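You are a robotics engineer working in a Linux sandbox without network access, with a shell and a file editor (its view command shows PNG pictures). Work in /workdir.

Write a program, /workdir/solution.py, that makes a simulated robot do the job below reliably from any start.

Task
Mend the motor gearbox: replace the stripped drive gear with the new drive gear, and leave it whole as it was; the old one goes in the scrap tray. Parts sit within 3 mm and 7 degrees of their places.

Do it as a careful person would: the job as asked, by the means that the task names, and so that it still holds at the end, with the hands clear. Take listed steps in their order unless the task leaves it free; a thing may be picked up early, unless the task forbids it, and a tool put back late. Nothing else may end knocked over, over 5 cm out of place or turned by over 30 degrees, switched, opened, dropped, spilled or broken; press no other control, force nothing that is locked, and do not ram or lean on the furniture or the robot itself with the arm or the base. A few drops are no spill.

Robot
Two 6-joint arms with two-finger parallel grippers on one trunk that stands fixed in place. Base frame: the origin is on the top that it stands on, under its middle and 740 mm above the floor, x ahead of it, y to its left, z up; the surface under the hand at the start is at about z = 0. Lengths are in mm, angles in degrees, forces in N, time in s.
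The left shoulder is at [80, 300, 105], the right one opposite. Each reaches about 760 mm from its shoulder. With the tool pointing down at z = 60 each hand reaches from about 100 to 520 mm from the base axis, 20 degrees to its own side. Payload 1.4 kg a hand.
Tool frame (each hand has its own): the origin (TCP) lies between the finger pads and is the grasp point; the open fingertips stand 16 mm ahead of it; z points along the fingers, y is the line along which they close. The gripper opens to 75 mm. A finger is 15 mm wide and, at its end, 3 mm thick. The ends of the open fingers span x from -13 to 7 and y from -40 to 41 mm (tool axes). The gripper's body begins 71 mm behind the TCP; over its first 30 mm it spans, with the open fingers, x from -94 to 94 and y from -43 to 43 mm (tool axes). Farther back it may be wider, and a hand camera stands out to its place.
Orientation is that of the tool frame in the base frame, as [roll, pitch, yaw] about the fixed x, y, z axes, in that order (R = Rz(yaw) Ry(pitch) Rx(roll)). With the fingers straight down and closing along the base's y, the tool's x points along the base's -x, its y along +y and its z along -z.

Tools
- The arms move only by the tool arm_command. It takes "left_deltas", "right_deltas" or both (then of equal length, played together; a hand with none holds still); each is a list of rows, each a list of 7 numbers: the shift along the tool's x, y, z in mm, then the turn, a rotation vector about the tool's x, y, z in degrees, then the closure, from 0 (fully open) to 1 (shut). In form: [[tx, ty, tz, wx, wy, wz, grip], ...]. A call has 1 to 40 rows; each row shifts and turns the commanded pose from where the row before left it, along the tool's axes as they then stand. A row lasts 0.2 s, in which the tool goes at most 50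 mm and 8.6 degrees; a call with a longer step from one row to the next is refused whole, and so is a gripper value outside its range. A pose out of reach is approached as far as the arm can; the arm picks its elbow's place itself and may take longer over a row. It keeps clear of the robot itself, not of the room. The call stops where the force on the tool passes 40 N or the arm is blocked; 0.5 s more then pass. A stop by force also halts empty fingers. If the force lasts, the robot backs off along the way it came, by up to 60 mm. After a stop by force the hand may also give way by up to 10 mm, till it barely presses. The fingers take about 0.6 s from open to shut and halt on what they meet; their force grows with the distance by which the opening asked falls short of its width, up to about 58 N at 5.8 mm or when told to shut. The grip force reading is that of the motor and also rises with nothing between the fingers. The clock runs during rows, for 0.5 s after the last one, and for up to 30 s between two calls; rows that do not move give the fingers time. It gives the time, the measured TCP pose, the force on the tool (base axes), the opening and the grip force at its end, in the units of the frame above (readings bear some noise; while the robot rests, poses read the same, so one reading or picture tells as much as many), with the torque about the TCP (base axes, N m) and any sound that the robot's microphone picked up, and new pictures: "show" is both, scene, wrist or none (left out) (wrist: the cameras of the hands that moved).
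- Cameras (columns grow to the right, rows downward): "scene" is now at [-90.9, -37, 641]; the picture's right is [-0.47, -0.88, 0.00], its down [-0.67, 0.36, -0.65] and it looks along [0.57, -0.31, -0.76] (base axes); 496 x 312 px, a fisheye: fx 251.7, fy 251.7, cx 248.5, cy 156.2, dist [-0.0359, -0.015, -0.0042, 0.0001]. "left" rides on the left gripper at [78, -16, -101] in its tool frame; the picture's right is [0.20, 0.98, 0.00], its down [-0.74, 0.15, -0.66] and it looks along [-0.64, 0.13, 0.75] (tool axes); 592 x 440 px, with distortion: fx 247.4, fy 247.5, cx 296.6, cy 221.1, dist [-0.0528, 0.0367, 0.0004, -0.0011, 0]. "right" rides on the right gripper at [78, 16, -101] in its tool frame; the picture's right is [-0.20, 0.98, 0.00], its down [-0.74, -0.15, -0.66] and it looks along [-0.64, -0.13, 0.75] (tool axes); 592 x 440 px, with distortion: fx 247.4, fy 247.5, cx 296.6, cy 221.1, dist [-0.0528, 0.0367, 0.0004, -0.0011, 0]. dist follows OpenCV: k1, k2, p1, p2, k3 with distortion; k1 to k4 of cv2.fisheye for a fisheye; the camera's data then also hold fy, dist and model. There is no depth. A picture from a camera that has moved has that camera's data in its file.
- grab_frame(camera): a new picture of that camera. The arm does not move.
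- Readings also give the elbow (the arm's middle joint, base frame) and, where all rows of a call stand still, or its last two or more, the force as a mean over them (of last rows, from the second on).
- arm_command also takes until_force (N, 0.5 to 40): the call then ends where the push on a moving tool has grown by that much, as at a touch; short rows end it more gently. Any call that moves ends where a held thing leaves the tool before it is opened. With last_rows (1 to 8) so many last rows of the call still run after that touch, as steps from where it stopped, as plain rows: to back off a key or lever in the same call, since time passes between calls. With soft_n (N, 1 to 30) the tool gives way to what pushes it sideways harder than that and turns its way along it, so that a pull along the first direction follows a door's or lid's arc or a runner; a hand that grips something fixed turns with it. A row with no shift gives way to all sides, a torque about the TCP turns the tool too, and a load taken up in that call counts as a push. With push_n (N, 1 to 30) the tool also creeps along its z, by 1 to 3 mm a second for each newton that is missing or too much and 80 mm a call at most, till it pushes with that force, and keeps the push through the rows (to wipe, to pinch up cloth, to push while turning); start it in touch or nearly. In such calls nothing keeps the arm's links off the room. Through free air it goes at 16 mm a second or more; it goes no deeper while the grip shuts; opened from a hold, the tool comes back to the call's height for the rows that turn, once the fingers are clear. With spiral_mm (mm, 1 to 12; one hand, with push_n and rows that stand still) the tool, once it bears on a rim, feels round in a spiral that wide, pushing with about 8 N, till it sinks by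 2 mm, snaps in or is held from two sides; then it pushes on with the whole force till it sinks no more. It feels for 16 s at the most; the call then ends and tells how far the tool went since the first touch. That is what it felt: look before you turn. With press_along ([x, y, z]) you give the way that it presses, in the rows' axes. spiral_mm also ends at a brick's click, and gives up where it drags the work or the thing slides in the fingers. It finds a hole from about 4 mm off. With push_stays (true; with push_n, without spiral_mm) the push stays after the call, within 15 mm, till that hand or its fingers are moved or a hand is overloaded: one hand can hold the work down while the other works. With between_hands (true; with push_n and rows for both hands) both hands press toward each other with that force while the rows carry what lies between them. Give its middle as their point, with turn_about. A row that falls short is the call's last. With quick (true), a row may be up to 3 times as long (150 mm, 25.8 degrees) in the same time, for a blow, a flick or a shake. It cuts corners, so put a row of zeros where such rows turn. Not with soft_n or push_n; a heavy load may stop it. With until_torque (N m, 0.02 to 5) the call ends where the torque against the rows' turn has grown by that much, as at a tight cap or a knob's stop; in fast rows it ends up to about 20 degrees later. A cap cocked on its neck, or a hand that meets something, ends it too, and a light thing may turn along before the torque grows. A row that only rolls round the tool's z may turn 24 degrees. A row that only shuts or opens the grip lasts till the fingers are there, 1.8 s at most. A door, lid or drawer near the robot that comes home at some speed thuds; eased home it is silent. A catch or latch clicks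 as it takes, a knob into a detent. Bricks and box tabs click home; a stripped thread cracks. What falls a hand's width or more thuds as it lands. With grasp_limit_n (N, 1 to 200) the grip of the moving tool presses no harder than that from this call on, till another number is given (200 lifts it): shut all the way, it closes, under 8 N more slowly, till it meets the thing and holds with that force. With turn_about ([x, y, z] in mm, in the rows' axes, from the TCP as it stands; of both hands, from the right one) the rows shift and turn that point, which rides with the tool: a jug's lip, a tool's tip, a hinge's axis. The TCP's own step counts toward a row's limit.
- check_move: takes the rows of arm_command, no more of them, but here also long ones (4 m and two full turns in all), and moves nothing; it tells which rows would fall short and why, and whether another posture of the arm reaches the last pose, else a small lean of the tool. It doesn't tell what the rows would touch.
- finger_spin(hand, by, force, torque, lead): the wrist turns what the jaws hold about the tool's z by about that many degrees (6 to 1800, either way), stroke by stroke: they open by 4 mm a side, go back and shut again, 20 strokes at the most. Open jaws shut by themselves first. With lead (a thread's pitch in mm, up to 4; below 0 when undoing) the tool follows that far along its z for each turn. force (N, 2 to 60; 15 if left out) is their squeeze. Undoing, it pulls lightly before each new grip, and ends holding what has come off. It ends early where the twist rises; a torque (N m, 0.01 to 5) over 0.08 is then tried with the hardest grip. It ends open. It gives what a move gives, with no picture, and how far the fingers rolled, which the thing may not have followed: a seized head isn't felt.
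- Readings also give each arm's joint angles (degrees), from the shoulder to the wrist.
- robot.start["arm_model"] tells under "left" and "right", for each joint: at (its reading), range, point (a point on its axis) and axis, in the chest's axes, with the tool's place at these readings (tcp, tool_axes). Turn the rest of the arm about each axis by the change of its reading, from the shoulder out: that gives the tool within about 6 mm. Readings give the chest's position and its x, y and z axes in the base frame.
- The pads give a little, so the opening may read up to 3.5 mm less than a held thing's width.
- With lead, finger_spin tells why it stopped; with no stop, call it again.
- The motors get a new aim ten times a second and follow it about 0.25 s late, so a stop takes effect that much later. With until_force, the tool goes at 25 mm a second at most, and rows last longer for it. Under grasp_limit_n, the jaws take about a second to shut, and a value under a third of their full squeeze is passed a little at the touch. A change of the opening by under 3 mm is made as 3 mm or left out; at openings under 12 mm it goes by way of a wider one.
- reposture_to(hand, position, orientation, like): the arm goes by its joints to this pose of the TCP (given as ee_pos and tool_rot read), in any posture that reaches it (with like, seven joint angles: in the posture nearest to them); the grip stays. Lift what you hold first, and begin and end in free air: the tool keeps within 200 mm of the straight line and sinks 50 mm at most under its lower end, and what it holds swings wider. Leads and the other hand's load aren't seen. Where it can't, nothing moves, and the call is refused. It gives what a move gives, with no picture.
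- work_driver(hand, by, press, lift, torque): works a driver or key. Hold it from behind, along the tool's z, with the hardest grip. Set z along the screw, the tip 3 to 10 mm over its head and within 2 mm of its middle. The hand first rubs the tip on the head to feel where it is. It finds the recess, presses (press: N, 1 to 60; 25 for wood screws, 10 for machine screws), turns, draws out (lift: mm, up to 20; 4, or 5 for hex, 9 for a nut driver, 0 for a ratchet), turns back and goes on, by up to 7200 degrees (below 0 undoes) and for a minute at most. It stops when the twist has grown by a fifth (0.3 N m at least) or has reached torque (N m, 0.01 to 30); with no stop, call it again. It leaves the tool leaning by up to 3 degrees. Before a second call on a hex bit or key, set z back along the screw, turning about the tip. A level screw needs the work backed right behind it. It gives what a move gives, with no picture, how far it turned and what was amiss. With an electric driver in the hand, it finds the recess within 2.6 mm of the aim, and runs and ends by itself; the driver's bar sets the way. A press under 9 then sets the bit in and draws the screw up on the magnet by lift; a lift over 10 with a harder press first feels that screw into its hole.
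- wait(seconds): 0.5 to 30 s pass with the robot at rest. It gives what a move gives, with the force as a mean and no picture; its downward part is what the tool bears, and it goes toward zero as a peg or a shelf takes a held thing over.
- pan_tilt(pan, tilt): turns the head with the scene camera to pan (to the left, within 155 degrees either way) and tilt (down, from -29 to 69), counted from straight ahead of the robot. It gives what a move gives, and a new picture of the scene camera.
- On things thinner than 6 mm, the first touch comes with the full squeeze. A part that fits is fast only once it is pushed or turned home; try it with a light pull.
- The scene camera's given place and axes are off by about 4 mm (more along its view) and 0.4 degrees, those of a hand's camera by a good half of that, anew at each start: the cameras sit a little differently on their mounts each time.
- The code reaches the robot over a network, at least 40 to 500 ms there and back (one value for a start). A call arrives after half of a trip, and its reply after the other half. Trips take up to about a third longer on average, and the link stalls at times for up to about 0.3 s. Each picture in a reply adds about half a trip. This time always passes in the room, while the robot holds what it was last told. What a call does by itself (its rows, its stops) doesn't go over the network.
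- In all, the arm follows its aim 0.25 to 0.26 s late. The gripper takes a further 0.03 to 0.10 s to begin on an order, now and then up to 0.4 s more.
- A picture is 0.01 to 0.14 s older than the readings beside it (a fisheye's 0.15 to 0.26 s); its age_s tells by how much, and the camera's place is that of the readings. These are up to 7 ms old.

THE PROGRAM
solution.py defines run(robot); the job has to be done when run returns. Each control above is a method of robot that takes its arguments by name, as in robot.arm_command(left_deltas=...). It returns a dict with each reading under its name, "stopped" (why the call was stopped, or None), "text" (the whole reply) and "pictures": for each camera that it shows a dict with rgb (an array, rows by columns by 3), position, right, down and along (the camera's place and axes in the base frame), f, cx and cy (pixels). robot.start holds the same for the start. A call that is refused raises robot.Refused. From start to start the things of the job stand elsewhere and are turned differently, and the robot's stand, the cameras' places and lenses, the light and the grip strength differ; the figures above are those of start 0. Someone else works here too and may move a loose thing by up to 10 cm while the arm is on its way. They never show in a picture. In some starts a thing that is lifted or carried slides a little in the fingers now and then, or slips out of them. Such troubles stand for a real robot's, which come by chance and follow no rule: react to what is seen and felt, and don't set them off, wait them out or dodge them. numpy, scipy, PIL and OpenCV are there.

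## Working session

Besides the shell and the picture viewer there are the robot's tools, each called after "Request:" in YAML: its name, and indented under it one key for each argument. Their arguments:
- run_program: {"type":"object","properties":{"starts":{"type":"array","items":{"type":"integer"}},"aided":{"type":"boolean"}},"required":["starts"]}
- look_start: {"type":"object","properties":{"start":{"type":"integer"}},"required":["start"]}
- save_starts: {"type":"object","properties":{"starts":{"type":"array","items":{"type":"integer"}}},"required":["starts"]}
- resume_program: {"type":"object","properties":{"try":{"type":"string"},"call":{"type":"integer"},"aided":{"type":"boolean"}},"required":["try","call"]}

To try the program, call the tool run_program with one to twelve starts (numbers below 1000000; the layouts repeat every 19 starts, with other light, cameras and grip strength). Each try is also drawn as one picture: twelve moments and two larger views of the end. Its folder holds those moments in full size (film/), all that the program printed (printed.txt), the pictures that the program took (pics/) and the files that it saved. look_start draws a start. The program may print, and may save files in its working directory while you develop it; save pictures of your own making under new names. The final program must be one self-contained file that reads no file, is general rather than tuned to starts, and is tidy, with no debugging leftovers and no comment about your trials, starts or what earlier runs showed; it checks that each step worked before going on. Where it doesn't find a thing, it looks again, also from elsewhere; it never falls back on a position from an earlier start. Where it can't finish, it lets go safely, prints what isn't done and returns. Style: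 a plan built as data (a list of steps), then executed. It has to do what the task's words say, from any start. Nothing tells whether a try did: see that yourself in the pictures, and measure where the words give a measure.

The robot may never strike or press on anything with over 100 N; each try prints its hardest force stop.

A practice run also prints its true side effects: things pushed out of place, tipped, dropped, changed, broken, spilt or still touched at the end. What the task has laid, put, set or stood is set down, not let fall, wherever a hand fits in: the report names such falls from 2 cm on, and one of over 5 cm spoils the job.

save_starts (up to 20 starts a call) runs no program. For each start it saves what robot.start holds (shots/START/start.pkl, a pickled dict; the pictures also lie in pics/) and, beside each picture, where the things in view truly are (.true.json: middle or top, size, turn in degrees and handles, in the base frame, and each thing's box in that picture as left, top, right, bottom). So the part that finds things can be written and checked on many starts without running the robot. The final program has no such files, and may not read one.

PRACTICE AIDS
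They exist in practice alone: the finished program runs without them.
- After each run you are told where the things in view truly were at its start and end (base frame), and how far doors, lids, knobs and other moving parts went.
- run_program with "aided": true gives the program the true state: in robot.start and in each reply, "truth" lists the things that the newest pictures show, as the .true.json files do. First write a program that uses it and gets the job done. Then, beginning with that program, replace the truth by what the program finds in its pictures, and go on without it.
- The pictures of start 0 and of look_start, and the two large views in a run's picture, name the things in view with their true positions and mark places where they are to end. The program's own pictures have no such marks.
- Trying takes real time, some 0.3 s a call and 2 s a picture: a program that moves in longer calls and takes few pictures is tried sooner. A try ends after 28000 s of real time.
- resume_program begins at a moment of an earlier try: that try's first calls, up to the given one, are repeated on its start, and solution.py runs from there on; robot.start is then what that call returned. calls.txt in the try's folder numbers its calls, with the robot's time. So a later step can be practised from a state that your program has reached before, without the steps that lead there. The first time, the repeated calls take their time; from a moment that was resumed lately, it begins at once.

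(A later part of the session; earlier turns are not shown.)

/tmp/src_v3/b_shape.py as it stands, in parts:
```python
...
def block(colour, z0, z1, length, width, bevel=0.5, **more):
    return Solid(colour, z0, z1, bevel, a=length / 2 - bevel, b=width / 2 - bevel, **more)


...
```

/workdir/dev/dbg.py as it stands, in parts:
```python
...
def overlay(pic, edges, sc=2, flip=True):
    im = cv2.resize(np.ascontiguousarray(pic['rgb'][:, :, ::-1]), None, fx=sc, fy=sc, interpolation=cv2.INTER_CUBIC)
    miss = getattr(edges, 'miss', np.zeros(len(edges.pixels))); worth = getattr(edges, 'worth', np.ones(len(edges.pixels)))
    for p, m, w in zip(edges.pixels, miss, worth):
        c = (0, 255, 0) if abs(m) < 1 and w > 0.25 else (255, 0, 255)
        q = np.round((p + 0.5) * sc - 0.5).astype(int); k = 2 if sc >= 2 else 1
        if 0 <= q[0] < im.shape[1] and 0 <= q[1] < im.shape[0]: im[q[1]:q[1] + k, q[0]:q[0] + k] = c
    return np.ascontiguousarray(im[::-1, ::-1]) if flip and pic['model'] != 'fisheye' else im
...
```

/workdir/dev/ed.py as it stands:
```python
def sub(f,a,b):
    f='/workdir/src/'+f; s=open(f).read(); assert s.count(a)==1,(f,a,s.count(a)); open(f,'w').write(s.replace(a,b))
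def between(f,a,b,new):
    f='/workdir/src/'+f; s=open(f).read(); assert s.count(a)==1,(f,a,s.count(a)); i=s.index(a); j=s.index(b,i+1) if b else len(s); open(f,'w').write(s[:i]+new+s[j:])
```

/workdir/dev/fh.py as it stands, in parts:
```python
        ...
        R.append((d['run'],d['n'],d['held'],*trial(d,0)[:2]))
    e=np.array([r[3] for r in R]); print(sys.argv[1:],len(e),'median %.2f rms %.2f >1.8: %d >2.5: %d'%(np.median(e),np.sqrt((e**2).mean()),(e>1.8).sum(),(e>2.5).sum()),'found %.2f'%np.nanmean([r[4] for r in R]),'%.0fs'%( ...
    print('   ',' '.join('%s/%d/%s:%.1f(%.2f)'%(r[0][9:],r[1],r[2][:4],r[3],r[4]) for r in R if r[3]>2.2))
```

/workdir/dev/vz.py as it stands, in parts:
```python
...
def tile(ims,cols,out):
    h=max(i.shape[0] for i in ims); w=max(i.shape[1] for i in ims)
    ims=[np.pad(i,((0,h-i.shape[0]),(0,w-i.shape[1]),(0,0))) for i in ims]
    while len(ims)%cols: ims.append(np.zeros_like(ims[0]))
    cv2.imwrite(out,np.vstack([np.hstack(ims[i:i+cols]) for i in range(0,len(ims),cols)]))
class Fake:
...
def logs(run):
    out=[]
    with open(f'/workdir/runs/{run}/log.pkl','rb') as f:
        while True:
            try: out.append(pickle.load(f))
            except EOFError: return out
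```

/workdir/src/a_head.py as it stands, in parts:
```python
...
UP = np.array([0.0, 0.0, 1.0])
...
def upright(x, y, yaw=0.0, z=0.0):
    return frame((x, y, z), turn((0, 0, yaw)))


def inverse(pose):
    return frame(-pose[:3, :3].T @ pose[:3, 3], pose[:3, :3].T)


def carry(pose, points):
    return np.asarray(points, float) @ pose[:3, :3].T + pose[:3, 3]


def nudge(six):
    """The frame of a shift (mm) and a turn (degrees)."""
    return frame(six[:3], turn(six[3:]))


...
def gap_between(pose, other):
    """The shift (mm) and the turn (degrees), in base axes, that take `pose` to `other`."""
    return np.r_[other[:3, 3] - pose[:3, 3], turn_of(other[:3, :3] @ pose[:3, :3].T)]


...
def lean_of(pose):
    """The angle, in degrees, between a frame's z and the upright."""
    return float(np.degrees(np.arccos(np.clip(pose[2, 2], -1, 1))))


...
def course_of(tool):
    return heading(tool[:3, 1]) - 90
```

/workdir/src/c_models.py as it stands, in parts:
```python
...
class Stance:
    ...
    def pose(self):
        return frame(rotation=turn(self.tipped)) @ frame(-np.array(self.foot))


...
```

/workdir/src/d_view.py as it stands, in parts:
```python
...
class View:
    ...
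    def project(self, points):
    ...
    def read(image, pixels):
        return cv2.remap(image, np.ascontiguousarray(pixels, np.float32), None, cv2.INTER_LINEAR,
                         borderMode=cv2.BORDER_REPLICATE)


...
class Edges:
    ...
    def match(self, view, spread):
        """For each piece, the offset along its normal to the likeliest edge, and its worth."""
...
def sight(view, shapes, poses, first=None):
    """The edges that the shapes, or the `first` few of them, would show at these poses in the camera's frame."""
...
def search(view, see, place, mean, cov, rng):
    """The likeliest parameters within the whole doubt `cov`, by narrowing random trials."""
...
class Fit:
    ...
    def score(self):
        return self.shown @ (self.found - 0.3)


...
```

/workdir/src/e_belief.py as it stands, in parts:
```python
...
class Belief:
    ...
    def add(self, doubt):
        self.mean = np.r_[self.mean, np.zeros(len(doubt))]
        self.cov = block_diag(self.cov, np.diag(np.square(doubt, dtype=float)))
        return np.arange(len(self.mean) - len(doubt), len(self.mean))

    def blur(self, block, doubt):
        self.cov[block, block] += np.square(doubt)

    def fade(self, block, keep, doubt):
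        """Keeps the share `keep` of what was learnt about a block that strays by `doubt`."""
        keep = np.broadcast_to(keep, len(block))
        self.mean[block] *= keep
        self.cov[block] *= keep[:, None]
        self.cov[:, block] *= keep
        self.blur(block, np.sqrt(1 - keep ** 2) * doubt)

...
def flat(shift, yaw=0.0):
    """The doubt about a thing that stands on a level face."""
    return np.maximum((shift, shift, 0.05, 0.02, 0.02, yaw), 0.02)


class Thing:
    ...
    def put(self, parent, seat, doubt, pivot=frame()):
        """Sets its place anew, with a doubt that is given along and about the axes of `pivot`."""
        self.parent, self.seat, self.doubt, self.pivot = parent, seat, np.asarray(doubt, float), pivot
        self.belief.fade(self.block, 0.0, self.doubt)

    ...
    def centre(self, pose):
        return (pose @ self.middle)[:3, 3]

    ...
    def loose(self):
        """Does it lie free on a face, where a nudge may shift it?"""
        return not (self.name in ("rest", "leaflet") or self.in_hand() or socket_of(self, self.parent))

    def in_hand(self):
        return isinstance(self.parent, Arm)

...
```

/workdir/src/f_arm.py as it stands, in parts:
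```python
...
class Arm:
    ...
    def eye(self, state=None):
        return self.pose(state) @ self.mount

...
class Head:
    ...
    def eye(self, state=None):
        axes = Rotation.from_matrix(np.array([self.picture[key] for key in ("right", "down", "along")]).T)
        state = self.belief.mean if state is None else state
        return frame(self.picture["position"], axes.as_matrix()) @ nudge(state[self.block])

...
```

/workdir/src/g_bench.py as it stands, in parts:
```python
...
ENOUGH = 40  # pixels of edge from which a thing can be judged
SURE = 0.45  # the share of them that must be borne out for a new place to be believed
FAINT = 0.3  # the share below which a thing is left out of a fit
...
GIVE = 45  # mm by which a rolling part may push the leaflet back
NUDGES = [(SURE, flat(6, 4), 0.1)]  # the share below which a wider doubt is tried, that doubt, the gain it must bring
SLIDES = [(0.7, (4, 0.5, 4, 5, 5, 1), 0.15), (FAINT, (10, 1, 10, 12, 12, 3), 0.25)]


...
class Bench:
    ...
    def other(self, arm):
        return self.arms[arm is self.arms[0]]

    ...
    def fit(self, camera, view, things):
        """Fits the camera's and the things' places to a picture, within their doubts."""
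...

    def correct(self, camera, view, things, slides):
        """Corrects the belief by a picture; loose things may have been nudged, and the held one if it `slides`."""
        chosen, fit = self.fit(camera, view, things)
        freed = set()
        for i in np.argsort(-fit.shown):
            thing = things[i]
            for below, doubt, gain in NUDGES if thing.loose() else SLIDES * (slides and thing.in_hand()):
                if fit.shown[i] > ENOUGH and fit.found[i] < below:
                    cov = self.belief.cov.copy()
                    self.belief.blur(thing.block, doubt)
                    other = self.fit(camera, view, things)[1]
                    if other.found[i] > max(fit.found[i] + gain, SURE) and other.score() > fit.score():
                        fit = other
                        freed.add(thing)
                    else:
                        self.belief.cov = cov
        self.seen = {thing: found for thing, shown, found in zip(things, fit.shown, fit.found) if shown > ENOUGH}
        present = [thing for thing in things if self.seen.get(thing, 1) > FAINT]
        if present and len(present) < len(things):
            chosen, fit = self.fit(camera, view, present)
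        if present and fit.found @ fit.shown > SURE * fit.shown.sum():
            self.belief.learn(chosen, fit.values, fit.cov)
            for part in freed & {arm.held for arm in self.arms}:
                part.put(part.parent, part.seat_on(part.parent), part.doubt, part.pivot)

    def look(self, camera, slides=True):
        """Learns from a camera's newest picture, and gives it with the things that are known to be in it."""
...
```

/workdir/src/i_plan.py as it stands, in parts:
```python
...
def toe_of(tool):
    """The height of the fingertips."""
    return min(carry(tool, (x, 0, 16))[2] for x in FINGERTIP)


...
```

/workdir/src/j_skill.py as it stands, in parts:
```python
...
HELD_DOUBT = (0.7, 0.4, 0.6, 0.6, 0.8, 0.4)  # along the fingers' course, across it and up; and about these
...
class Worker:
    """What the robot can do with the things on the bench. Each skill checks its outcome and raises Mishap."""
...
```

```bash
cd /workdir/dev && cat pl.py | head -90; cat rf.py | head -80; cat chaos_tail.py; cat ed.py; cat vz.py
```

```text
# offline: plan the whole job on the true layouts
from vz import *
import json
N={'case':'drill gear case','board':'strip-down board','spares':'spares board','tray':'scrap tray'}
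def truth(n): return {t['name']:t for f in glob.glob(f'/workdir/shots/{n}/pics/*.true.json') for t in json.load(open(f))['things']}
class Sim:
    handed=False
    def __init__(s,n):
        s.W=Worker(Fake(n)); s.B=s.W.bench; s.P=s.W.planner; s.T=s.B.things; tr=truth(n); s.out=[]; s.worst=999
        for a in s.B.arms: s.goto(a,parking(a),False); s.W.parked.add(a)
        s.worst=999; s.out=[]
        s.ok=all(v in tr for v in N.values())
        if not s.ok: return
        for k,v in N.items(): s.T[k].put(None,upright(*tr[v]['centre'][:2],tr[v]['yaw']),flat(1,1))
        e=tr['gearbox leaflet']; s.T['easel'].put(None,upright(*e['centre'][:2],e['yaw'])@frame((0,-96,0)),flat(1,1))
    def goto(s,arm,goal,other=True):
        o=s.B.other(arm); P=s.P
        if other and o not in s.W.parked and not o.offers: s.goto(o,parking(o),False); s.W.parked.add(o)
        s.W.parked.discard(arm)
        path=P.route(arm,goal); poses=[arm.pose(joints=j) for j in path]; r=P.room(arm,placed(P.load(arm),poses)); s.worst=min(s.worst,r)
        if r<3: s.out.append('<room %.0f ends %.0f %.0f>'%(r,P.room(arm,placed(P.load(arm),[arm.pose()])),P.room(arm,placed(P.load(arm),[goal]))))
        arm.joints=path[-1]; return max(p[2,3] for p in poses)
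    def hold(s,arm,part,g): part.put(arm,inverse(g.tool),HELD_DOUBT,g.pivot); arm.held=part; arm.spread=g.spread; arm.width=arm.held_width=g.width; arm.opening=0
    def move(s,part,target):
        P=s.P
        for _ in range(10):
            if part.parent is target and not part.strayed: return True
            t0=time.time(); step=next(Errand(P,part,None).asides(part.parent,hold_of(part.parent)) if s.handed else Errand(P,part,target).steps(),None); s.handed=False; dt=time.time()-t0
            if step is None: raise Mishap('no way '+part.name)
            sk,arm,*a=step; f=lambda t:'%s%d/%d/p%d'%(arm.side[0].upper(),arm.polar(t[:3,3])[1],wrap(course_of(t)-arm.polar(t[:3,3])[0]),round(np.degrees(np.arctan2(-t[2,2],-t[2,0]))))
            if sk=='take':
                g=a[1]; arm.opening=arm.width=g.spread; src=part.pose(); s.goto(arm,above(src@g.tool,P.rise(part,src,g))); s.hold(arm,part,g); s.out.append(part.name[:5]+' '+f(src@g.tool))
            elif sk=='put':
                to,seat=a; g=hold_of(arm); dst=pose_of(to)@seat; z=s.goto(arm,above(dst@g.tool,P.rise(part,dst,g))); s.out[-1]+='>'+f(dst@g.tool)+' z%d'%z+('' if to is target else ' VIA %s'%(to.name if to else 'table'))
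                part.put(to,seat,flat(1)); arm.held=None; arm.width=arm.opening=g.spread; part.strayed=False
                if lean_of(seat)>1:
                    s.out[-1]+=' DUMP%d'%lean_of(seat)
                    if part.height<60 and abs(lean_of(seat)-90)>18: s.B.adopt(part,upright(*seat[:2,3])@STANCES[part.name][0 if lean_of(seat)<90 or part.name!='ratchet' else 2].pose())
                    else:
                        st,foot=footing(part.name,part.turned(seat,UP*heading(-seat[2,:2])) if part.name!='cover' else seat); s.B.adopt(part,upright(*foot[:2,3],heading(foot[:3,0]))@st.pose())
            else:
                g,pose=a; o=s.B.other(arm); mine=hold_of(arm); s.goto(arm,pose@mine.tool); arm.offers=True; o.opening=o.width=g.spread; s.goto(o,pose@g.backed(BACK_OFF)); o.joints=o.joints_for(pose@g.tool)
                s.out[-1]+=' HAND %s %s ang%d p%d'%(arm.joints.round(),o.joints.round(),np.degrees(np.arccos(mine.tool[:3,2]@g.tool[:3,2])),np.degrees(np.arcsin(-g.tool[2,2])))
                s.handed=True; s.hold(o,part,g); arm.held=None; arm.offers=False; o.offers=True; arm.width=arm.opening=mine.spread; arm.joints=arm.joints_for(pose@mine.backed(BACK_OFF)); s.goto(arm,parking(arm)); s.W.parked.add(arm); o.offers=False
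            if dt>3: s.out[-1]+=' (%.0fs)'%dt
        raise Mishap('loop '+part.name)
if __name__=='__main__':
  for n in map(int,sys.argv[1:]):
    t0=time.time(); S=Sim(n); T=S.T
    if not S.ok: print(n,'missing'); continue
    try:
      for skill,*names in PLAN:
        if skill in('survey','confirm'):
            th=T[names[0]]; point=carry(th.pose(),UP*th.height/2); arm=S.B.nearest(point)[0]
            for aside in (20,-20):
                g=S.P.vantage(arm,point,aside)
                if g is None: S.out.append('NOVANT '+th.name)
                else: S.goto(arm,g)
        if skill=='move': S.move(T[names[0]],T[names[1]])
    except Mishap as m: S.out.append('FAIL '+str(m))
    print(n,'%.0fs room %.0f'%(time.time()-t0,S.worst),' | '.join(S.out),flush=True)
# offline: replay the searches of runs.  rf.py HALF [variant files]
from vz import *
TN = {'coil': 'field coil', 'armature': 'armature', 'cover': 'gear cover','bearing': 'ball bearing', 'ratchet': 'hammer ratchet', 'spacer': 'spindle spacer', 'old gear': 'stripped drive gear', 'new gear': 'drive gear'}
def finds(pattern=('021_*','019_*')):
    if os.path.exists('/tmp/rf.pkl'): return pickle.load(open('/tmp/rf.pkl','rb'))
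    out=[]
    for run in sorted(sum((glob.glob('/workdir/runs/'+p) for p in pattern),[])):
        L=[d for tag,d in logs(os.path.basename(run)) if tag=='look']
        for name in TN:
            cur=[]; last=None
            for d in L:
                if 'case' not in d['things']: continue
                if name in d['things']:
                    if cur and last is not None: out.append(dict(run=os.path.basename(run),name=name,looks=cur,last=last,truth=d['truth'].get(TN[name])))
                    cur=[]; last=d['things'][name][0]
                else: cur.append(d)
    pickle.dump(out,open('/tmp/rf.pkl','wb')); return out
W=Worker(Fake(0)); B=W.bench
def setup(l,name):
    for k,t in B.things.items():
        if k in l['things'] and k!=name: t.put(None,l['things'][k][0],flat(1))
        else: t.put(None,None,flat(1))
def mkview(l):
    p=dict(l['pic'],rgb=cv2.imdecode(l['pic']['rgb'],1)); bl=[]
    if l['side']!='scene': bl=B.arms[0].blinds(l['width'],inverse(l['mount']))
    v=View(p,l['eye'],bl); back=inverse(v.eye); v.pic=p
    v.scene=[(s,back@p) for s,p in B.backdrop(B.in_view(v))]
    return v
def tilt_err(name,pose,t):
    a=lean_of(pose); return min(abs(a-t),abs(180-a-t)) if name not in ONE_WAY_UP else abs(a-t)
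def replay(d,most=8):
    name=d['name']; th=B.things[name]; setup(d['looks'][-1],name); th.last_seen=d['last']; B.rng=np.random.default_rng(0); S=Search(B,th)
    for k,l in enumerate(d['looks'][:most]):
        S.add(mkview(l))
        if S.settled(): break
    return S,k+1
if __name__=='__main__':
    for f in sys.argv[2:]: exec(open(f).read())
    for i,d in enumerate(finds()):
        if not eval(sys.argv[1],dict(i=i,name=d['name'],run=d['run'],z=d['truth']['centre'][2] if d['truth'] else 0)) or not d['truth']: continue
        t0=time.time(); S,k=replay(d); tr=np.array(d['truth']['centre']); l=S.leads[0] if S.leads else None
        if l: l.pose=S.verdict(); l.centre=S.thing.centre(l.pose)
        print(i,d['run'],d['looks'][0]['n'],d['name'],tr,d['truth']['tilt'],'views %d/%d'%(k,len(d['looks'])),'SETTLED' if S.settled() else 'open',
              'off %.1f tilt %.0f score %.1f w%d'%(np.linalg.norm(l.centre-tr),tilt_err(d['name'],l.pose,d['truth']['tilt']),l.score,l.witnesses) if l else '', '%.0fs'%(time.time()-t0),flush=True)
# ---- practice only: lets parts fall on their way, to try the recovery
DROP = {'due': set(), 'armed': False}
_travel = Worker.travel
def travel(s, arm, goal):
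    if arm.held and arm.held.name in DROP['due']:
        if not s.bench.other(arm).offers: s.park(s.bench.other(arm))
        DROP['armed'] = True
    return _travel(s, arm, goal)
Worker.travel = travel
_send = Arm.send
def send(s, aims, look):
    if not (DROP['armed'] and s.held and len(aims) > 12): return _send(s, aims, look)
    DROP['armed'] = False; DROP['due'].discard(s.held.name); k = int(CH.integers(3, min(len(aims) - 5, 36))); real = s.robot
    class Open:
        Refused = real.Refused
        def arm_command(_, **kw):
            for row in kw[s.side + '_deltas'][k:]: row[6] = 0
            return real.arm_command(**kw)
    s.robot = Open(); print('#%d DROP' % SPY.n, s.held.name, 'at', aims[k][:3, 3].round())
    try: return _send(s, aims[:k + 3], False)
    finally: s.robot = real
Arm.send = send
def run(robot):
    global SPY, CH
    SPY = Spy(robot); CH = np.random.default_rng(int(abs(robot.start['pictures']['scene']['position'][0]) * 1000)); w = Worker(SPY); gone = set()
    for number, (skill, *names) in enumerate(PLAN):
        if gone & set(names): continue
        if number >= LAST: break
        DROP['due'] = {names[0]} if skill == 'move' and CH.random() < ODDS(names[0], names[1]) else set(); n0 = SPY.n; due = bool(DROP['due'])
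        try:
            w.perform(skill, names)
            if due: print('   OK', *names, SPY.n - n0, 'calls')
        except Stuck as reason:
            t = SPY.truth.get(TN[names[0]], {}); print('   FAILED', *names, reason, t.get('centre'), t.get('tilt')); w.give_up()
            if skill != 'move' or w.bench.things[names[0]].parent is w.bench.things['case']: break
            gone.add(names[0])
            if not w.bench.things[names[0]].known(): w.bench.things[names[0]].put(None, upright(3000, 0), flat(1))
    print('calls', SPY.n, 'time', SPY.last.get('time_s'), 'cpu %.0f' % time.process_time())
def sub(f,a,b):
    f='/workdir/src/'+f; s=open(f).read(); assert s.count(a)==1,(f,a,s.count(a)); open(f,'w').write(s.replace(a,b))
def between(f,a,b,new):
    f='/workdir/src/'+f; s=open(f).read(); assert s.count(a)==1,(f,a,s.count(a)); i=s.index(a); j=s.index(b,i+1) if b else len(s); open(f,'w').write(s[:i]+new+s[j:])
import sys,os,glob
src=''.join(open(f).read() for f in sorted(glob.glob('/workdir/src/[a-z]_*.py')))+open('/workdir/dev/dbg.py').read()
exec(compile(src,'src','exec'))
from ld import load
def campose(p):
    return frame(p['position'],Rotation.from_matrix(np.array([p['right'],p['down'],p['along']]).T).as_matrix())
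def toolpose(r,side): return frame(r[side+'_ee_pos'],Rotation.from_euler('xyz',r[side+'_tool_rot'],degrees=True).as_matrix())
def tile(ims,cols,out):
    h=max(i.shape[0] for i in ims); w=max(i.shape[1] for i in ims)
    ims=[np.pad(i,((0,h-i.shape[0]),(0,w-i.shape[1]),(0,0))) for i in ims]
    while len(ims)%cols: ims.append(np.zeros_like(ims[0]))
    cv2.imwrite(out,np.vstack([np.hstack(ims[i:i+cols]) for i in range(0,len(ims),cols)]))
class Fake:
    def __init__(s,n): s.start=pickle.load(open(f'/workdir/shots/{n}/start.pkl','rb'))
def logs(run):
    out=[]
    with open(f'/workdir/runs/{run}/log.pkl','rb') as f:
        while True:
            try: out.append(pickle.load(f))
            except EOFError: return out
```

```bash
cd /workdir && cat runs/023_start71/printed.txt | cut -c1-200; echo; cat runs/023_start72/printed.txt | cut -c1-200
```

```text
#45 heard: pop
#122 DROP spacer at [412. 186. 178.]
#123 heard: thud
#123 put left case - the spacer slipped from the fingers
move spacer to case: the spacer slipped from the fingers
#127 find spacer (array([398., 200.,  10.]), 'lean 90', 'yaw 130', None)
#130 settle left 1.3 spacer - the spacer does not lie as it seemed to
move spacer to case: the spacer does not lie as it seemed to
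#135 find spacer (array([397., 200.,  10.]), 'lean 90', 'yaw 133', None)
#138 settle left 1.3 spacer - the spacer does not lie as it seemed to
move spacer to case: the spacer does not lie as it seemed to
#143 find spacer (array([398., 200.,  10.]), 'lean 90', 'yaw 129', None)
#147 settle left 1.3 spacer - the spacer does not lie as it seemed to
move spacer to case: the spacer does not lie as it seemed to
#151 find spacer (array([397., 200.,  10.]), 'lean 90', 'yaw 126', None)
#155 settle left 1.3 spacer - the spacer does not lie as it seemed to
move spacer to case: the spacer does not lie as it seemed to
#159 find spacer (array([397., 200.,  10.]), 'lean 90', 'yaw -90', None)
#163 settle left 1.3 spacer - the spacer does not lie as it seemed to
move spacer to case: the spacer does not lie as it seemed to
#167 find spacer (array([397., 200.,  10.]), 'lean 90', 'yaw 96', None)
#171 settle left 1.3 spacer - the spacer does not lie as it seemed to
move spacer to case: the spacer does not lie as it seemed to
   FAILED spacer case the spacer does not lie as it seemed to [398.0, 199.0, 10.0] 90
#190 DROP bearing at [388. 186. 155.]
#191 heard: thud
#191 put left case - the bearing slipped from the fingers
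move bearing to case: the bearing slipped from the fingers
#241 find bearing (array([502., 183.,  13.]), 'lean 90', 'yaw 73', None)
#246 settle left 1.3 bearing - the bearing does not lie as it seemed to
move bearing to case: the bearing does not lie as it seemed to
#249 find bearing (array([501., 180.,  17.]), 'lean 88', 'yaw 58', None)
#263 find bearing (array([204.,  -4.,   4.]), 'lean 0', 'yaw 86', None)
#263 put left (None, array([201.,   2.,   9.]), 44)
#280 put left case - the bearing is not where it was
move bearing to case: the bearing is not where it was
#322 find bearing - the bearing was not found
   FAILED bearing case the bearing was not found [399.0, 126.0, 91.0] 0
#329 DROP cover at [332. 273. 194.]
#330 heard: thud
#330 put left case - the cover slipped from the fingers
move cover to case: the cover slipped from the fingers
#334 find cover (array([336., 338.,  37.]), 'lean 90', 'yaw 179', None)
#355 put right (None, array([202.,   0.,   0.]), 0)
#357 find cover (array([202.,  -1.,  24.]), 'lean 180', 'yaw -115', None)
#357 hand_over left 
#384 find cover (array([264., 405.,  33.]), 'lean 0', 'yaw -2', None)
#384 hand_over right 
#405 heard: snap
   OK cover case 85 calls
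#431 DROP coil at [405. 320. 284.]
#432 heard: thud
#432 put left case - the coil slipped from the fingers
move coil to case: the coil slipped from the fingers
#436 find coil (array([439., 333.,  27.]), 'lean 90', 'yaw -4', None)
#447 put left (None, array([202.,   0.,   0.]), 0)
   OK coil case 38 calls
calls 467 time 3004.1 cpu 1714

#34 DROP armature at [360. 250. 249.]
#35 heard: thud
#35 put left rest - the armature slipped from the fingers
move armature to rest: the armature slipped from the fingers
#44 find armature (array([235., 165.,  26.]), 'lean 90', 'yaw -97', None)
#58 find armature (array([268., -65.,  17.]), 'lean 90', 'yaw 26', None)
#58 put left (None, array([329., -33.,  17.]), 90)
   OK armature rest 47 calls
#84 heard: pop
#113 DROP spacer at [296.  81. 149.]
#114 put left board - the spacer slipped from the fingers
move spacer to board: the spacer slipped from the fingers
#117 find spacer (array([335.,  91.,   4.]), 'lean 0', 'yaw -3', None)
   OK spacer board 19 calls
#144 DROP new gear at [ 320. -121.  166.]
#145 put right case - the new gear slipped from the fingers
move new gear to case: the new gear slipped from the fingers
#148 find new gear (array([ 319., -126.,   22.]), 'lean 0', 'yaw -119', 'spares')
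   OK new gear case 19 calls
#164 DROP spacer at [237.  94. 222.]
#165 heard: thud
#165 put right case - the spacer slipped from the fingers
move spacer to case: the spacer slipped from the fingers
#169 find spacer (array([240.,  92.,  18.]), 'lean 0', 'yaw 146', None)
   OK spacer case 30 calls
#192 DROP ratchet at [314. 215. 182.]
#193 heard: thud
#193 put left case - the ratchet slipped from the fingers
move ratchet to case: the ratchet slipped from the fingers
#196 find ratchet (array([318., 249.,  13.]), 'lean 180', 'yaw 86', None)
#196 move ratchet case - the ratchet cannot be gripped where it seems to be
move ratchet to case: the ratchet cannot be gripped where it seems to be
#198 find ratchet (array([318., 249.,  13.]), 'lean 180', 'yaw 46', None)
#198 move ratchet case - the ratchet cannot be gripped where it seems to be
move ratchet to case: the ratchet cannot be gripped where it seems to be
#200 find ratchet (array([318., 249.,  13.]), 'lean 180', 'yaw 64', None)
#200 move ratchet case - the ratchet cannot be gripped where it seems to be
move ratchet to case: the ratchet cannot be gripped where it seems to be
#202 find ratchet (array([318., 249.,  13.]), 'lean 180', 'yaw 128', None)
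#202 move ratchet case - the ratchet cannot be gripped where it seems to be
move ratchet to case: the ratchet cannot be gripped where it seems to be
#204 find ratchet (array([318., 249.,  13.]), 'lean 180', 'yaw 30', None)
#204 move ratchet case - the ratchet cannot be gripped where it seems to be
move ratchet to case: the ratchet cannot be gripped where it seems to be
#206 find ratchet (array([319., 249.,  13.]), 'lean 180', 'yaw 120', None)
#206 seize left ratchet 30 - the left hand has no clear way to [316. 254.  58.]
move ratchet to case: the left hand has no clear way to [316. 254.  58.]
   FAILED ratchet case the left hand has no clear way to [316. 254.  58.] [320.0, 247.0, 14.0] 180
#211 DROP bearing at [293. 253. 150.]
#212 heard: thud
#212 put left case - the bearing slipped from the fingers
move bearing to case: the bearing slipped from the fingers
#215 find bearing (array([289., 261.,  13.]), 'lean 0', 'yaw 132', None)
#235 put left case - the bearing is not where it was
move bearing to case: the bearing is not where it was
#270 find bearing - the bearing was not found
   FAILED bearing case the bearing was not found [252.0, 48.0, 90.0] 0
#288 heard: snap
#296 DROP armature at [357. 247. 247.]
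#297 heard: thud
#297 put left case - the armature slipped from the fingers
move armature to case: the armature slipped from the fingers
#305 find armature (array([383., -92.,  17.]), 'lean 90', 'yaw 6', None)
#327 find armature (array([264., -56.,  17.]), 'lean 90', 'yaw 28', None)
#327 put left (None, array([329., -33.,  17.]), 90)
   OK armature case 73 calls
#369 DROP coil at [361. 354. 235.]
#370 heard: thud
#370 put left case - the coil slipped from the fingers
move coil to case: the coil slipped from the fingers
#374 find coil (array([357., 353.,  35.]), 'lean 0', 'yaw 13', None)
   OK coil case 27 calls
calls 395 time 2337.4 cpu 1331
```

```bash
cd /workdir/dev && cat > rs.py <<'E'
# offline: replay a look with a held part, believed `up` mm higher than logged
from vz import *
TN = {'coil': 'field coil', 'armature': 'armature', 'cover': 'gear cover','bearing': 'ball bearing', 'ratchet': 'hammer ratchet', 'spacer': 'spindle spacer', 'old gear': 'stripped drive gear', 'new gear': 'drive gear'}
def rebuild(d,up=0,ahead=0,pitch=0):
    W=Worker(Fake(0)); B=W.bench; arm=[a for a in B.arms if a.side==d['side']][0]; T=B.things
    arm.mount=d['mount']; arm.width=d['width']; arm.joints=d['joints']; arm.picture=dict(d['pic'],rgb=cv2.imdecode(d['pic']['rgb'],1))
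    B.belief.fade(arm.offsets,0.0,np.full(6,0.08)); B.belief.fade(arm.shift,0.0,np.full(3,0.4)); B.belief.fade(arm.tilt,0.0,np.full(2,0.08)); B.belief.fade(arm.reach,0.0,np.full(3,0.2))
    E=d['eye']@inverse(arm.eye()); orig=arm.pose; arm.pose=lambda state=None,joints=None: E@orig(state,joints)
    held=None
    for k,t in T.items():
        if k not in d['things']: t.put(None,None,flat(1)); continue
        p,par=d['things'][k]
        if par==d['side']:
            held=t; tool=arm.pose(); piv=inverse(p)@upright(*carry(tool,(1,0,14))[:2],course_of(tool),toe_of(tool)+4)
            q=p@piv@nudge(np.array([ahead,0,up,0,pitch,0.]))@inverse(piv)
            t.put(arm,inverse(tool)@q,HELD_DOUBT,piv); arm.held=t; t.true=p
        elif par in T: t.put(T[par],inverse(d['things'][par][0])@p,flat(0.3))
        else: t.put(None,p,flat(0.5,0.3))
    return W,arm,held
def err(d,held):
    t=d['truth'].get(TN[held.name]); p=held.pose()
    return (carry(p,UP*held.height/2)-t['centre']).round(1) if t else None
if __name__=='__main__':
    L={d['n']:d for tag,d in logs(sys.argv[1]) if tag=='look'}
    for n in map(int,sys.argv[2:]):
        d=L[n]; W,arm,held=rebuild(d); t0=time.time(); W.bench.look(arm)
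        print(n,held.name,'found %.2f'%W.bench.seen.get(held,-1),err(d,held),'lean %.1f'%lean_of(held.pose()),'%.1fs'%(time.time()-t0))
E
export OMP_NUM_THREADS=1; python rs.py 023_start79 50 51 52 177 178 179 187 188
cat > /tmp/e1.py <<'E'
from ed import *
sub('g_bench.py','''NUDGES = [(SURE, flat(6, 4), 0.1)]  # the share below which a wider doubt is tried, that doubt, the gain it must bring
SLIDES = [(0.7, (4, 0.5, 4, 5, 5, 1), 0.15), (FAINT, (10, 1, 10, 12, 12, 3), 0.25)]
''','''# What is tried for a thing that may have shifted: below which share, how much lower, in what doubt, for what gain
NUDGES = [(SURE, 0, flat(6, 4), 0.1)]
SLIDES = [(0.7, 0, (4, 0.5, 4, 5, 5, 1), 0.15), (FAINT, 0, (10, 1, 10, 12, 12, 3), 0.25),
          *((SURE, sunk, (4, 0.5, 5, 2, 6, 1), 0.2) for sunk in (12, 22, 32))]
''')
sub('g_bench.py','''for below, doubt, gain in NUDGES if''','''for below, sunk, doubt, gain in NUDGES if''')
sub('g_bench.py','''                    cov = self.belief.cov.copy()
''','''                    before = self.belief.mean.copy(), self.belief.cov.copy()
                    self.belief.mean[thing.block[2]] -= sunk
''')
sub('g_bench.py','''                        self.belief.cov = cov
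''','''                        self.belief.mean, self.belief.cov = before
''')
E
PYTHONPATH=. python /tmp/e1.py;  python rs.py 023_start79 50 51 52 177 178 179 187 188
```

```text
50 cover found 0.71 [ 1.4 -0.6 -0.1] lean 1.2 2.1s
51 cover found 0.69 [4.1 0.9 0.1] lean 0.1 1.6s
52 cover found 0.18 [ 3.   0.3 -0.3] lean 1.2 2.8s
177 cover found 0.12 [ 0.4  0.9 27.5] lean 0.4 3.0s
178 cover found 0.15 [ 1.   1.5 27.2] lean 0.5 3.2s
179 cover found 0.21 [ 1.2  2.2 27. ] lean 0.0 3.2s
187 cover found 0.11 [ 1.5  0.4 27.9] lean 0.4 2.3s
188 cover found 0.08 [ 2.3  1.4 27.8] lean 0.8 2.8s
50 cover found 0.71 [ 1.4 -0.6 -0.1] lean 1.2 1.9s
51 cover found 0.69 [4.1 0.9 0.1] lean 0.1 1.2s
52 cover found 0.18 [ 3.   0.3 -0.4] lean 1.2 3.7s
177 cover found 0.58 [ 2.8  1.2 -0.2] lean 0.5 3.9s
178 cover found 0.45 [-0.6  4.4  1.7] lean 0.8 6.8s
179 cover found 0.21 [ 1.2  2.2 27. ] lean 0.0 8.3s
187 cover found 0.55 [3.7 0.8 0.1] lean 0.5 6.3s
188 cover found 0.08 [ 2.3  1.4 27.8] lean 0.8 4.7s
```

```bash
cd /workdir/dev && cat > /tmp/t.py <<'E'
from rs import *
L={d['n']:d for tag,d in logs('023_start79') if tag=='look'}
ims=[]
for n in (50,52,177,179):
    d=L[n]; W,arm,held=rebuild(d,up=-27.3*(n>170)); v=W.bench.look(arm)
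    e=sight(v,*zip(*v.scene)); e.miss,e.worth=e.match(v,0.8)
    im=overlay(arm.picture,e,4); c=v.project(carry(inverse(v.eye),held.centre(held.pose()))); c=((v.size-1-c)*4).astype(int)
    ims.append(im[max(0,c[1]-380):c[1]+330,c[0]-330:c[0]+330]); print(n,W.bench.seen.get(held),err(d,held))
tile(ims,2,'/tmp/m.png')
E
OMP_NUM_THREADS=1 PYTHONPATH=. python /tmp/t.py
```

```text
Traceback (most recent call last):
  File "/tmp/t.py", line 1, in <module>
    from rs import *
  File "/workdir/dev/rs.py", line 2, in <module>
    from vz import *
  File "/workdir/dev/vz.py", line 3, in <module>
    exec(compile(src,'src','exec'))
    ~~~~^^^^^^^^^^^^^^^^^^^^^^^^^^^
  File "src", line 10, in <module>
    ims=[np.pad(i,((0,h-i.shape[0]),(0,w-i.shape[1]),(0,0))) for i in ims]
    ^^^^^^
ModuleNotFoundError: No module named 'cv2'
```

View /tmp/m.png

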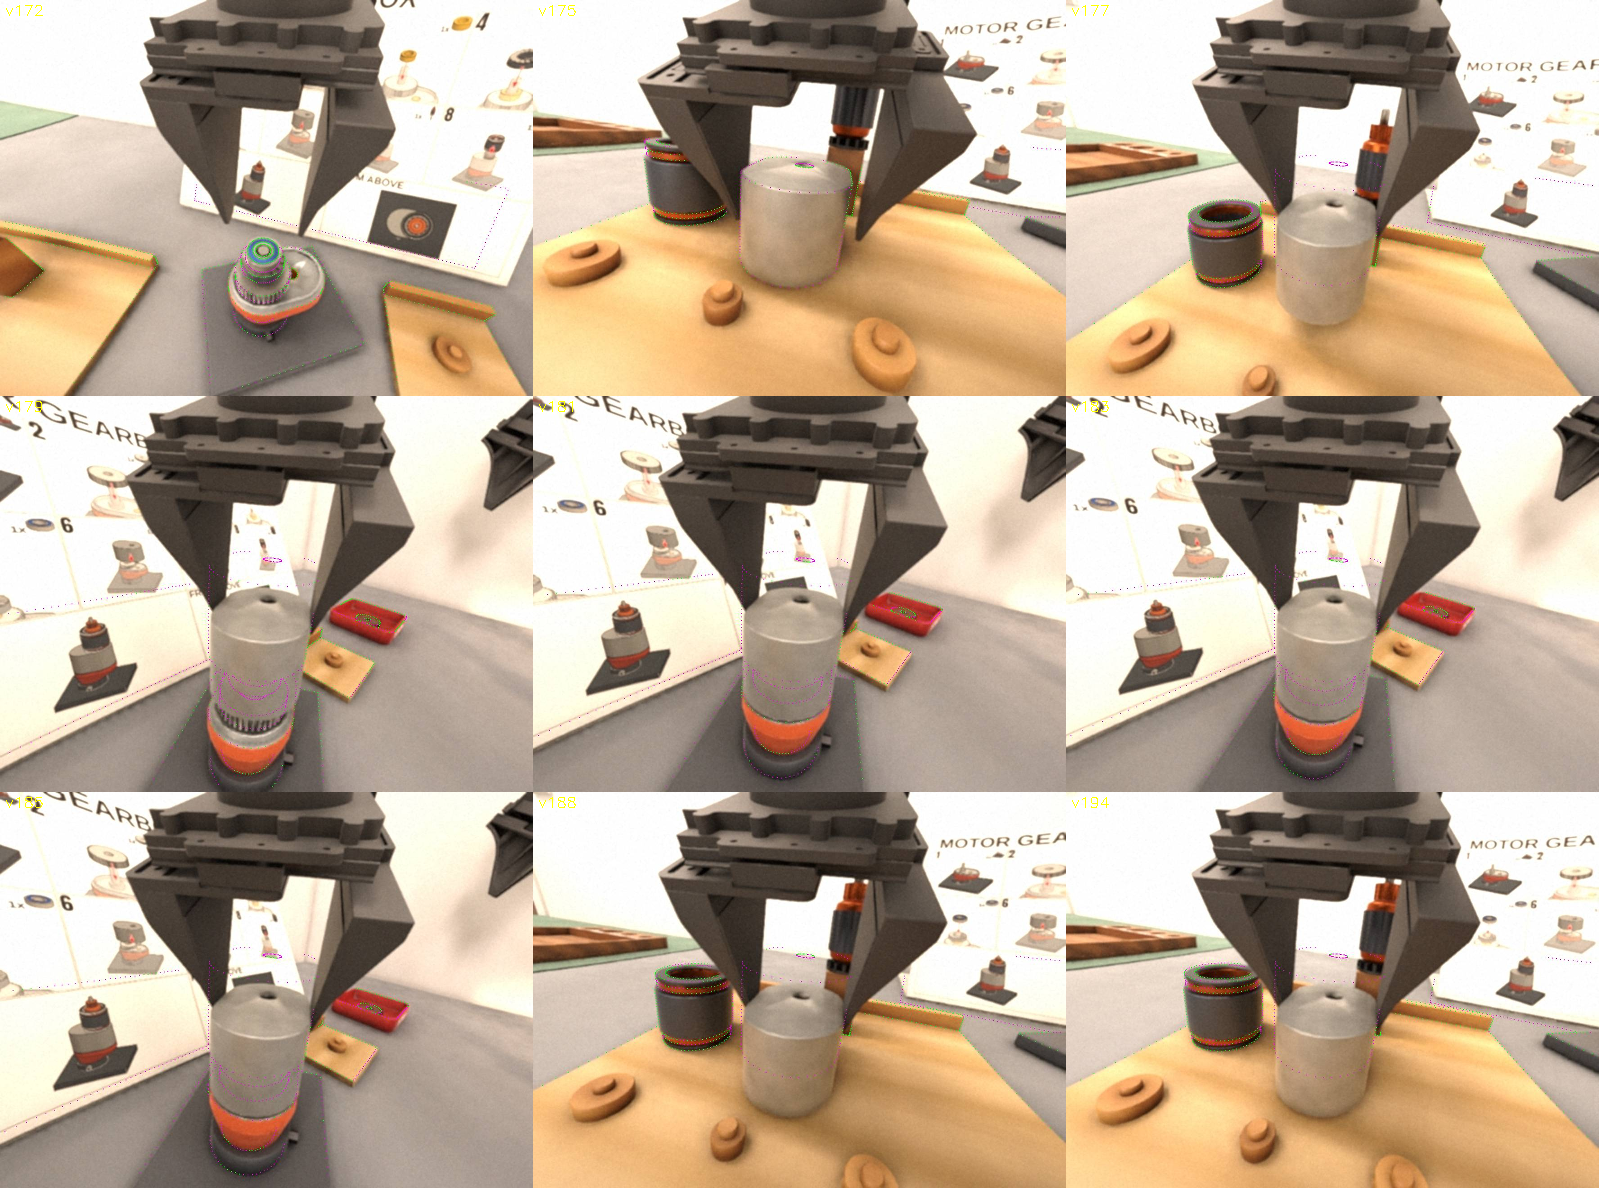

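```bash
cd /workdir/dev && OMP_NUM_THREADS=1 PYTHONPATH=.:$PYTHONPATH python /tmp/t.py
```

```text
50 0.7082613071975231 [ 1.4 -0.6 -0.1]
52 0.17911299357503882 [ 3.   0.3 -0.4]
177 0.43316513466815315 [1.3 0.9 0.3]
179 0.567547600634798 [1.2 1.3 0. ]
```

View /tmp/m.png

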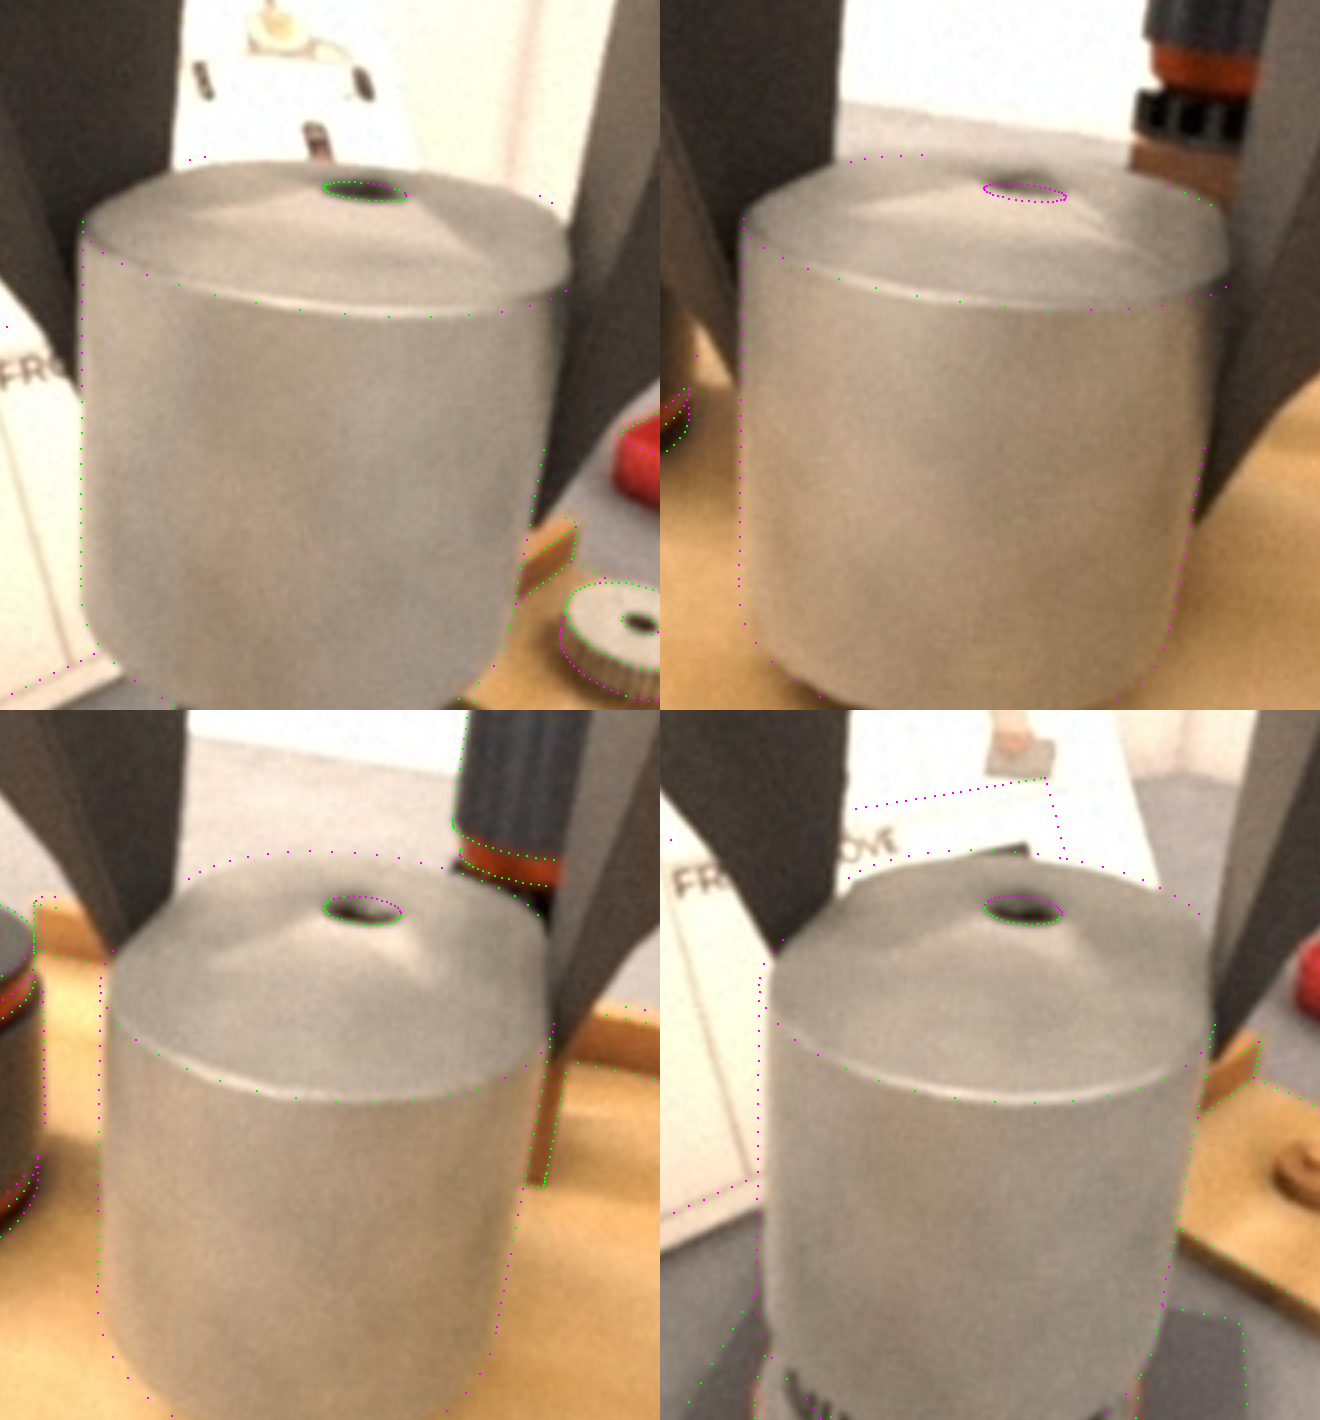

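```bash
cd /workdir/dev && cat > /tmp/e2.py <<'E'
from ed import *
sub('g_bench.py','''                if fit.shown[i] > ENOUGH and fit.found[i] < below:''','''                if fit.shown[i] > ENOUGH and fit.found[i] < below and sunk < thing.height:''')
E
PYTHONPATH=.:$PYTHONPATH python /tmp/e2.py
cat > rs2.py <<'E'
from rs import *
half=int(sys.argv[1]); mode=sys.argv[2]
for f in sys.argv[3:]: exec(open(f).read())
runs=sorted(glob.glob('/workdir/runs/016_*')+glob.glob('/workdir/runs/021_*')+glob.glob('/workdir/runs/023_*'))[half::2]
for run in runs:
    name=os.path.basename(run); L=[d for tag,d in logs(name) if tag=='look']; prev=None
    found={}
    for l in open(run+'/notes.txt'):
        if l.startswith('LOOK'): found[int(l.split()[1])]=l
    k=0
    for d in L:
        h=[k for k,(p,par) in d['things'].items() if par==d['side']]; h=h[0] if h else None
        first=h!=prev; prev=h
        if h not in('coil','armature','cover') or (name=='023_start79' and d['n']>176) or lean_of(d['things'][h][0])>8: continue
        m=re.search(h+r' ([\d.]+)',found[d['n']]); f=float(m.group(1)) if m else 1
        if mode=='false' and f<0.47: ups=[0]
        elif mode=='slide' and first and name<'022': k+=1; ups=[(9,16,21,27,32)[(k+len(run)+int(name[-2:]))%5]]
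        else: continue
        for up in ups:
            W,arm,held=rebuild(d,up=up); t0=time.time(); W.bench.look(arm); g=gap_between(held.true,held.pose())
            print(name,d['n'],h,'up',up,'was %.2f now %.2f'%(f,W.bench.seen.get(held,-1)),g.round(1),'BAD' if np.abs(g[:3]).max()>3.5 else 'ok','%.0fs'%(time.time()-t0),flush=True)
E
export OMP_NUM_THREADS=1
(timeout 560 python rs2.py 0 slide > /tmp/s0.txt 2>&1 &) ; timeout 560 python rs2.py 1 slide > /tmp/s1.txt 2>&1; sleep 15; cat /tmp/s0.txt /tmp/s1.txt | grep -c ok; cat /tmp/s0.txt /tmp/s1.txt | grep -v ' ok '
```

```text
118
016_start18 23 coil up 32 was 0.70 now 0.57 [ 7.7 -7.2 36.3  2.4  4.6  0.3] BAD 4s
016_start22 54 cover up 9 was 0.70 now 0.26 [ 0.1 -0.   9.  -0.   0.  -0. ] BAD 10s
016_start26 53 cover up 32 was 0.70 now 0.72 [-0.3 -3.1  8.6 -7.1  1.1  0. ] BAD 9s
021_start48 23 coil up 32 was 0.69 now 0.46 [ 4.8 -2.  38.7  1.6  2.5  0.1] BAD 3s
021_start52 347 coil up 32 was 0.76 now 0.45 [-1.8 -2.6 38.9  1.7 -2.4 -0. ] BAD 1s
021_start56 282 cover up 16 was 0.72 now 0.54 [ 2.1  2.6  9.6 -2.   0.3 -0.3] BAD 3s
016_start17 58 cover up 9 was 0.68 now 0.70 [-0.2  0.3 11.2  1.2  0.6  0. ] BAD 4s
016_start19 160 cover up 27 was 0.86 now 0.59 [-2.5 -0.1  5.7 -1.1 -5.   0.3] BAD 7s
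016_start27 52 cover up 9 was 0.59 now 0.62 [0. 0. 9. 0. 0. 0.] BAD 5s
021_start51 51 cover up 32 was 0.54 now 0.02 [-0.  -0.  31.9  0.   0.  -0. ] BAD 10s
021_start53 193 coil up 32 was 0.77 now 0.52 [ 7.1  2.1 37.5 -1.3  2.7  0.8] BAD 2s
021_start55 46 cover up 27 was 0.65 now 0.48 [-0.1  0.3 14.7 -0.7 -0.8  0.1] BAD 6s
021_start57 25 coil up 27 was 0.73 now 0.46 [-2.6  1.9  5.5 -2.7 -6.  -0.3] BAD 5s
021_start57 48 cover up 9 was 0.69 now 0.28 [-0.1  0.1  9.1  0.   0.  -0. ] BAD 10s
021_start57 250 coil up 32 was 0.83 now 0.54 [-0.5  1.9 38.9 -3.3 -0.8  0. ] BAD 1s
```

```bash
cd /workdir/dev && cat > /tmp/e3.py <<'E'
from ed import *
between('g_bench.py','''    def correct(self, camera''','''        self.seen = {thing: found''','''    def refit(self, camera, view, things, thing, sunk, doubt):
        """The fit if a thing has sunk and strayed, with the belief from which that fit starts."""
        before = self.belief.mean.copy(), self.belief.cov.copy()
        self.belief.mean[thing.block[2]] -= sunk
        self.belief.blur(thing.block, doubt)
        trial = self.fit(camera, view, things)[1], self.belief.mean, self.belief.cov
        self.belief.mean, self.belief.cov = before
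        return trial

    def correct(self, camera, view, things, slides):
        """Corrects the belief by a picture; loose things may have been nudged, and the held one if it `slides`."""
        chosen, fit = self.fit(camera, view, things)
        freed = set()
        for i in np.argsort(-fit.shown):
            thing, better = things[i], []
            for below, sunk, doubt, gain in NUDGES if thing.loose() else SLIDES * (slides and thing.in_hand()):
                if fit.shown[i] > ENOUGH and fit.found[i] < below and sunk < thing.height:
                    other, *start = self.refit(camera, view, things, thing, sunk, doubt)
                    if other.found[i] > max(fit.found[i] + gain, SURE) and other.score() > fit.score():
                        better.append((other, *start))
            if better:
                fit, self.belief.mean, self.belief.cov = max(better, key=lambda trial: trial[0].score())
                freed.add(thing)
''')
sub('g_bench.py','*((SURE, sunk, (4, 0.5, 5, 2, 6, 1), 0.2) for sunk in (12, 22, 32))]','*((0.65, sunk, (3, 0.5, 4, 1.5, 4, 1), 0.2) for sunk in (10.5, 17.5, 24.5, 31.5))]')
E
PYTHONPATH=.:$PYTHONPATH python /tmp/e3.py
sed -i 's/f<0.47: ups=\[0\]/f<0.66: ups=[0]/' rs2.py
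export OMP_NUM_THREADS=1
(timeout 570 python rs2.py 0 slide > /tmp/s0.txt 2>&1 &) ; timeout 570 python rs2.py 1 slide > /tmp/s1.txt 2>&1; sleep 5; cat /tmp/s0.txt /tmp/s1.txt | grep -c ok; cat /tmp/s0.txt /tmp/s1.txt | grep -v ' ok '
```

```text
131
016_start17 58 cover up 9 was 0.68 now 0.70 [-0.1  0.2 10.  -0.1 -0.1 -0. ] BAD 10s
016_start27 52 cover up 9 was 0.59 now 0.62 [0. 0. 9. 0. 0. 0.] BAD 12s
```

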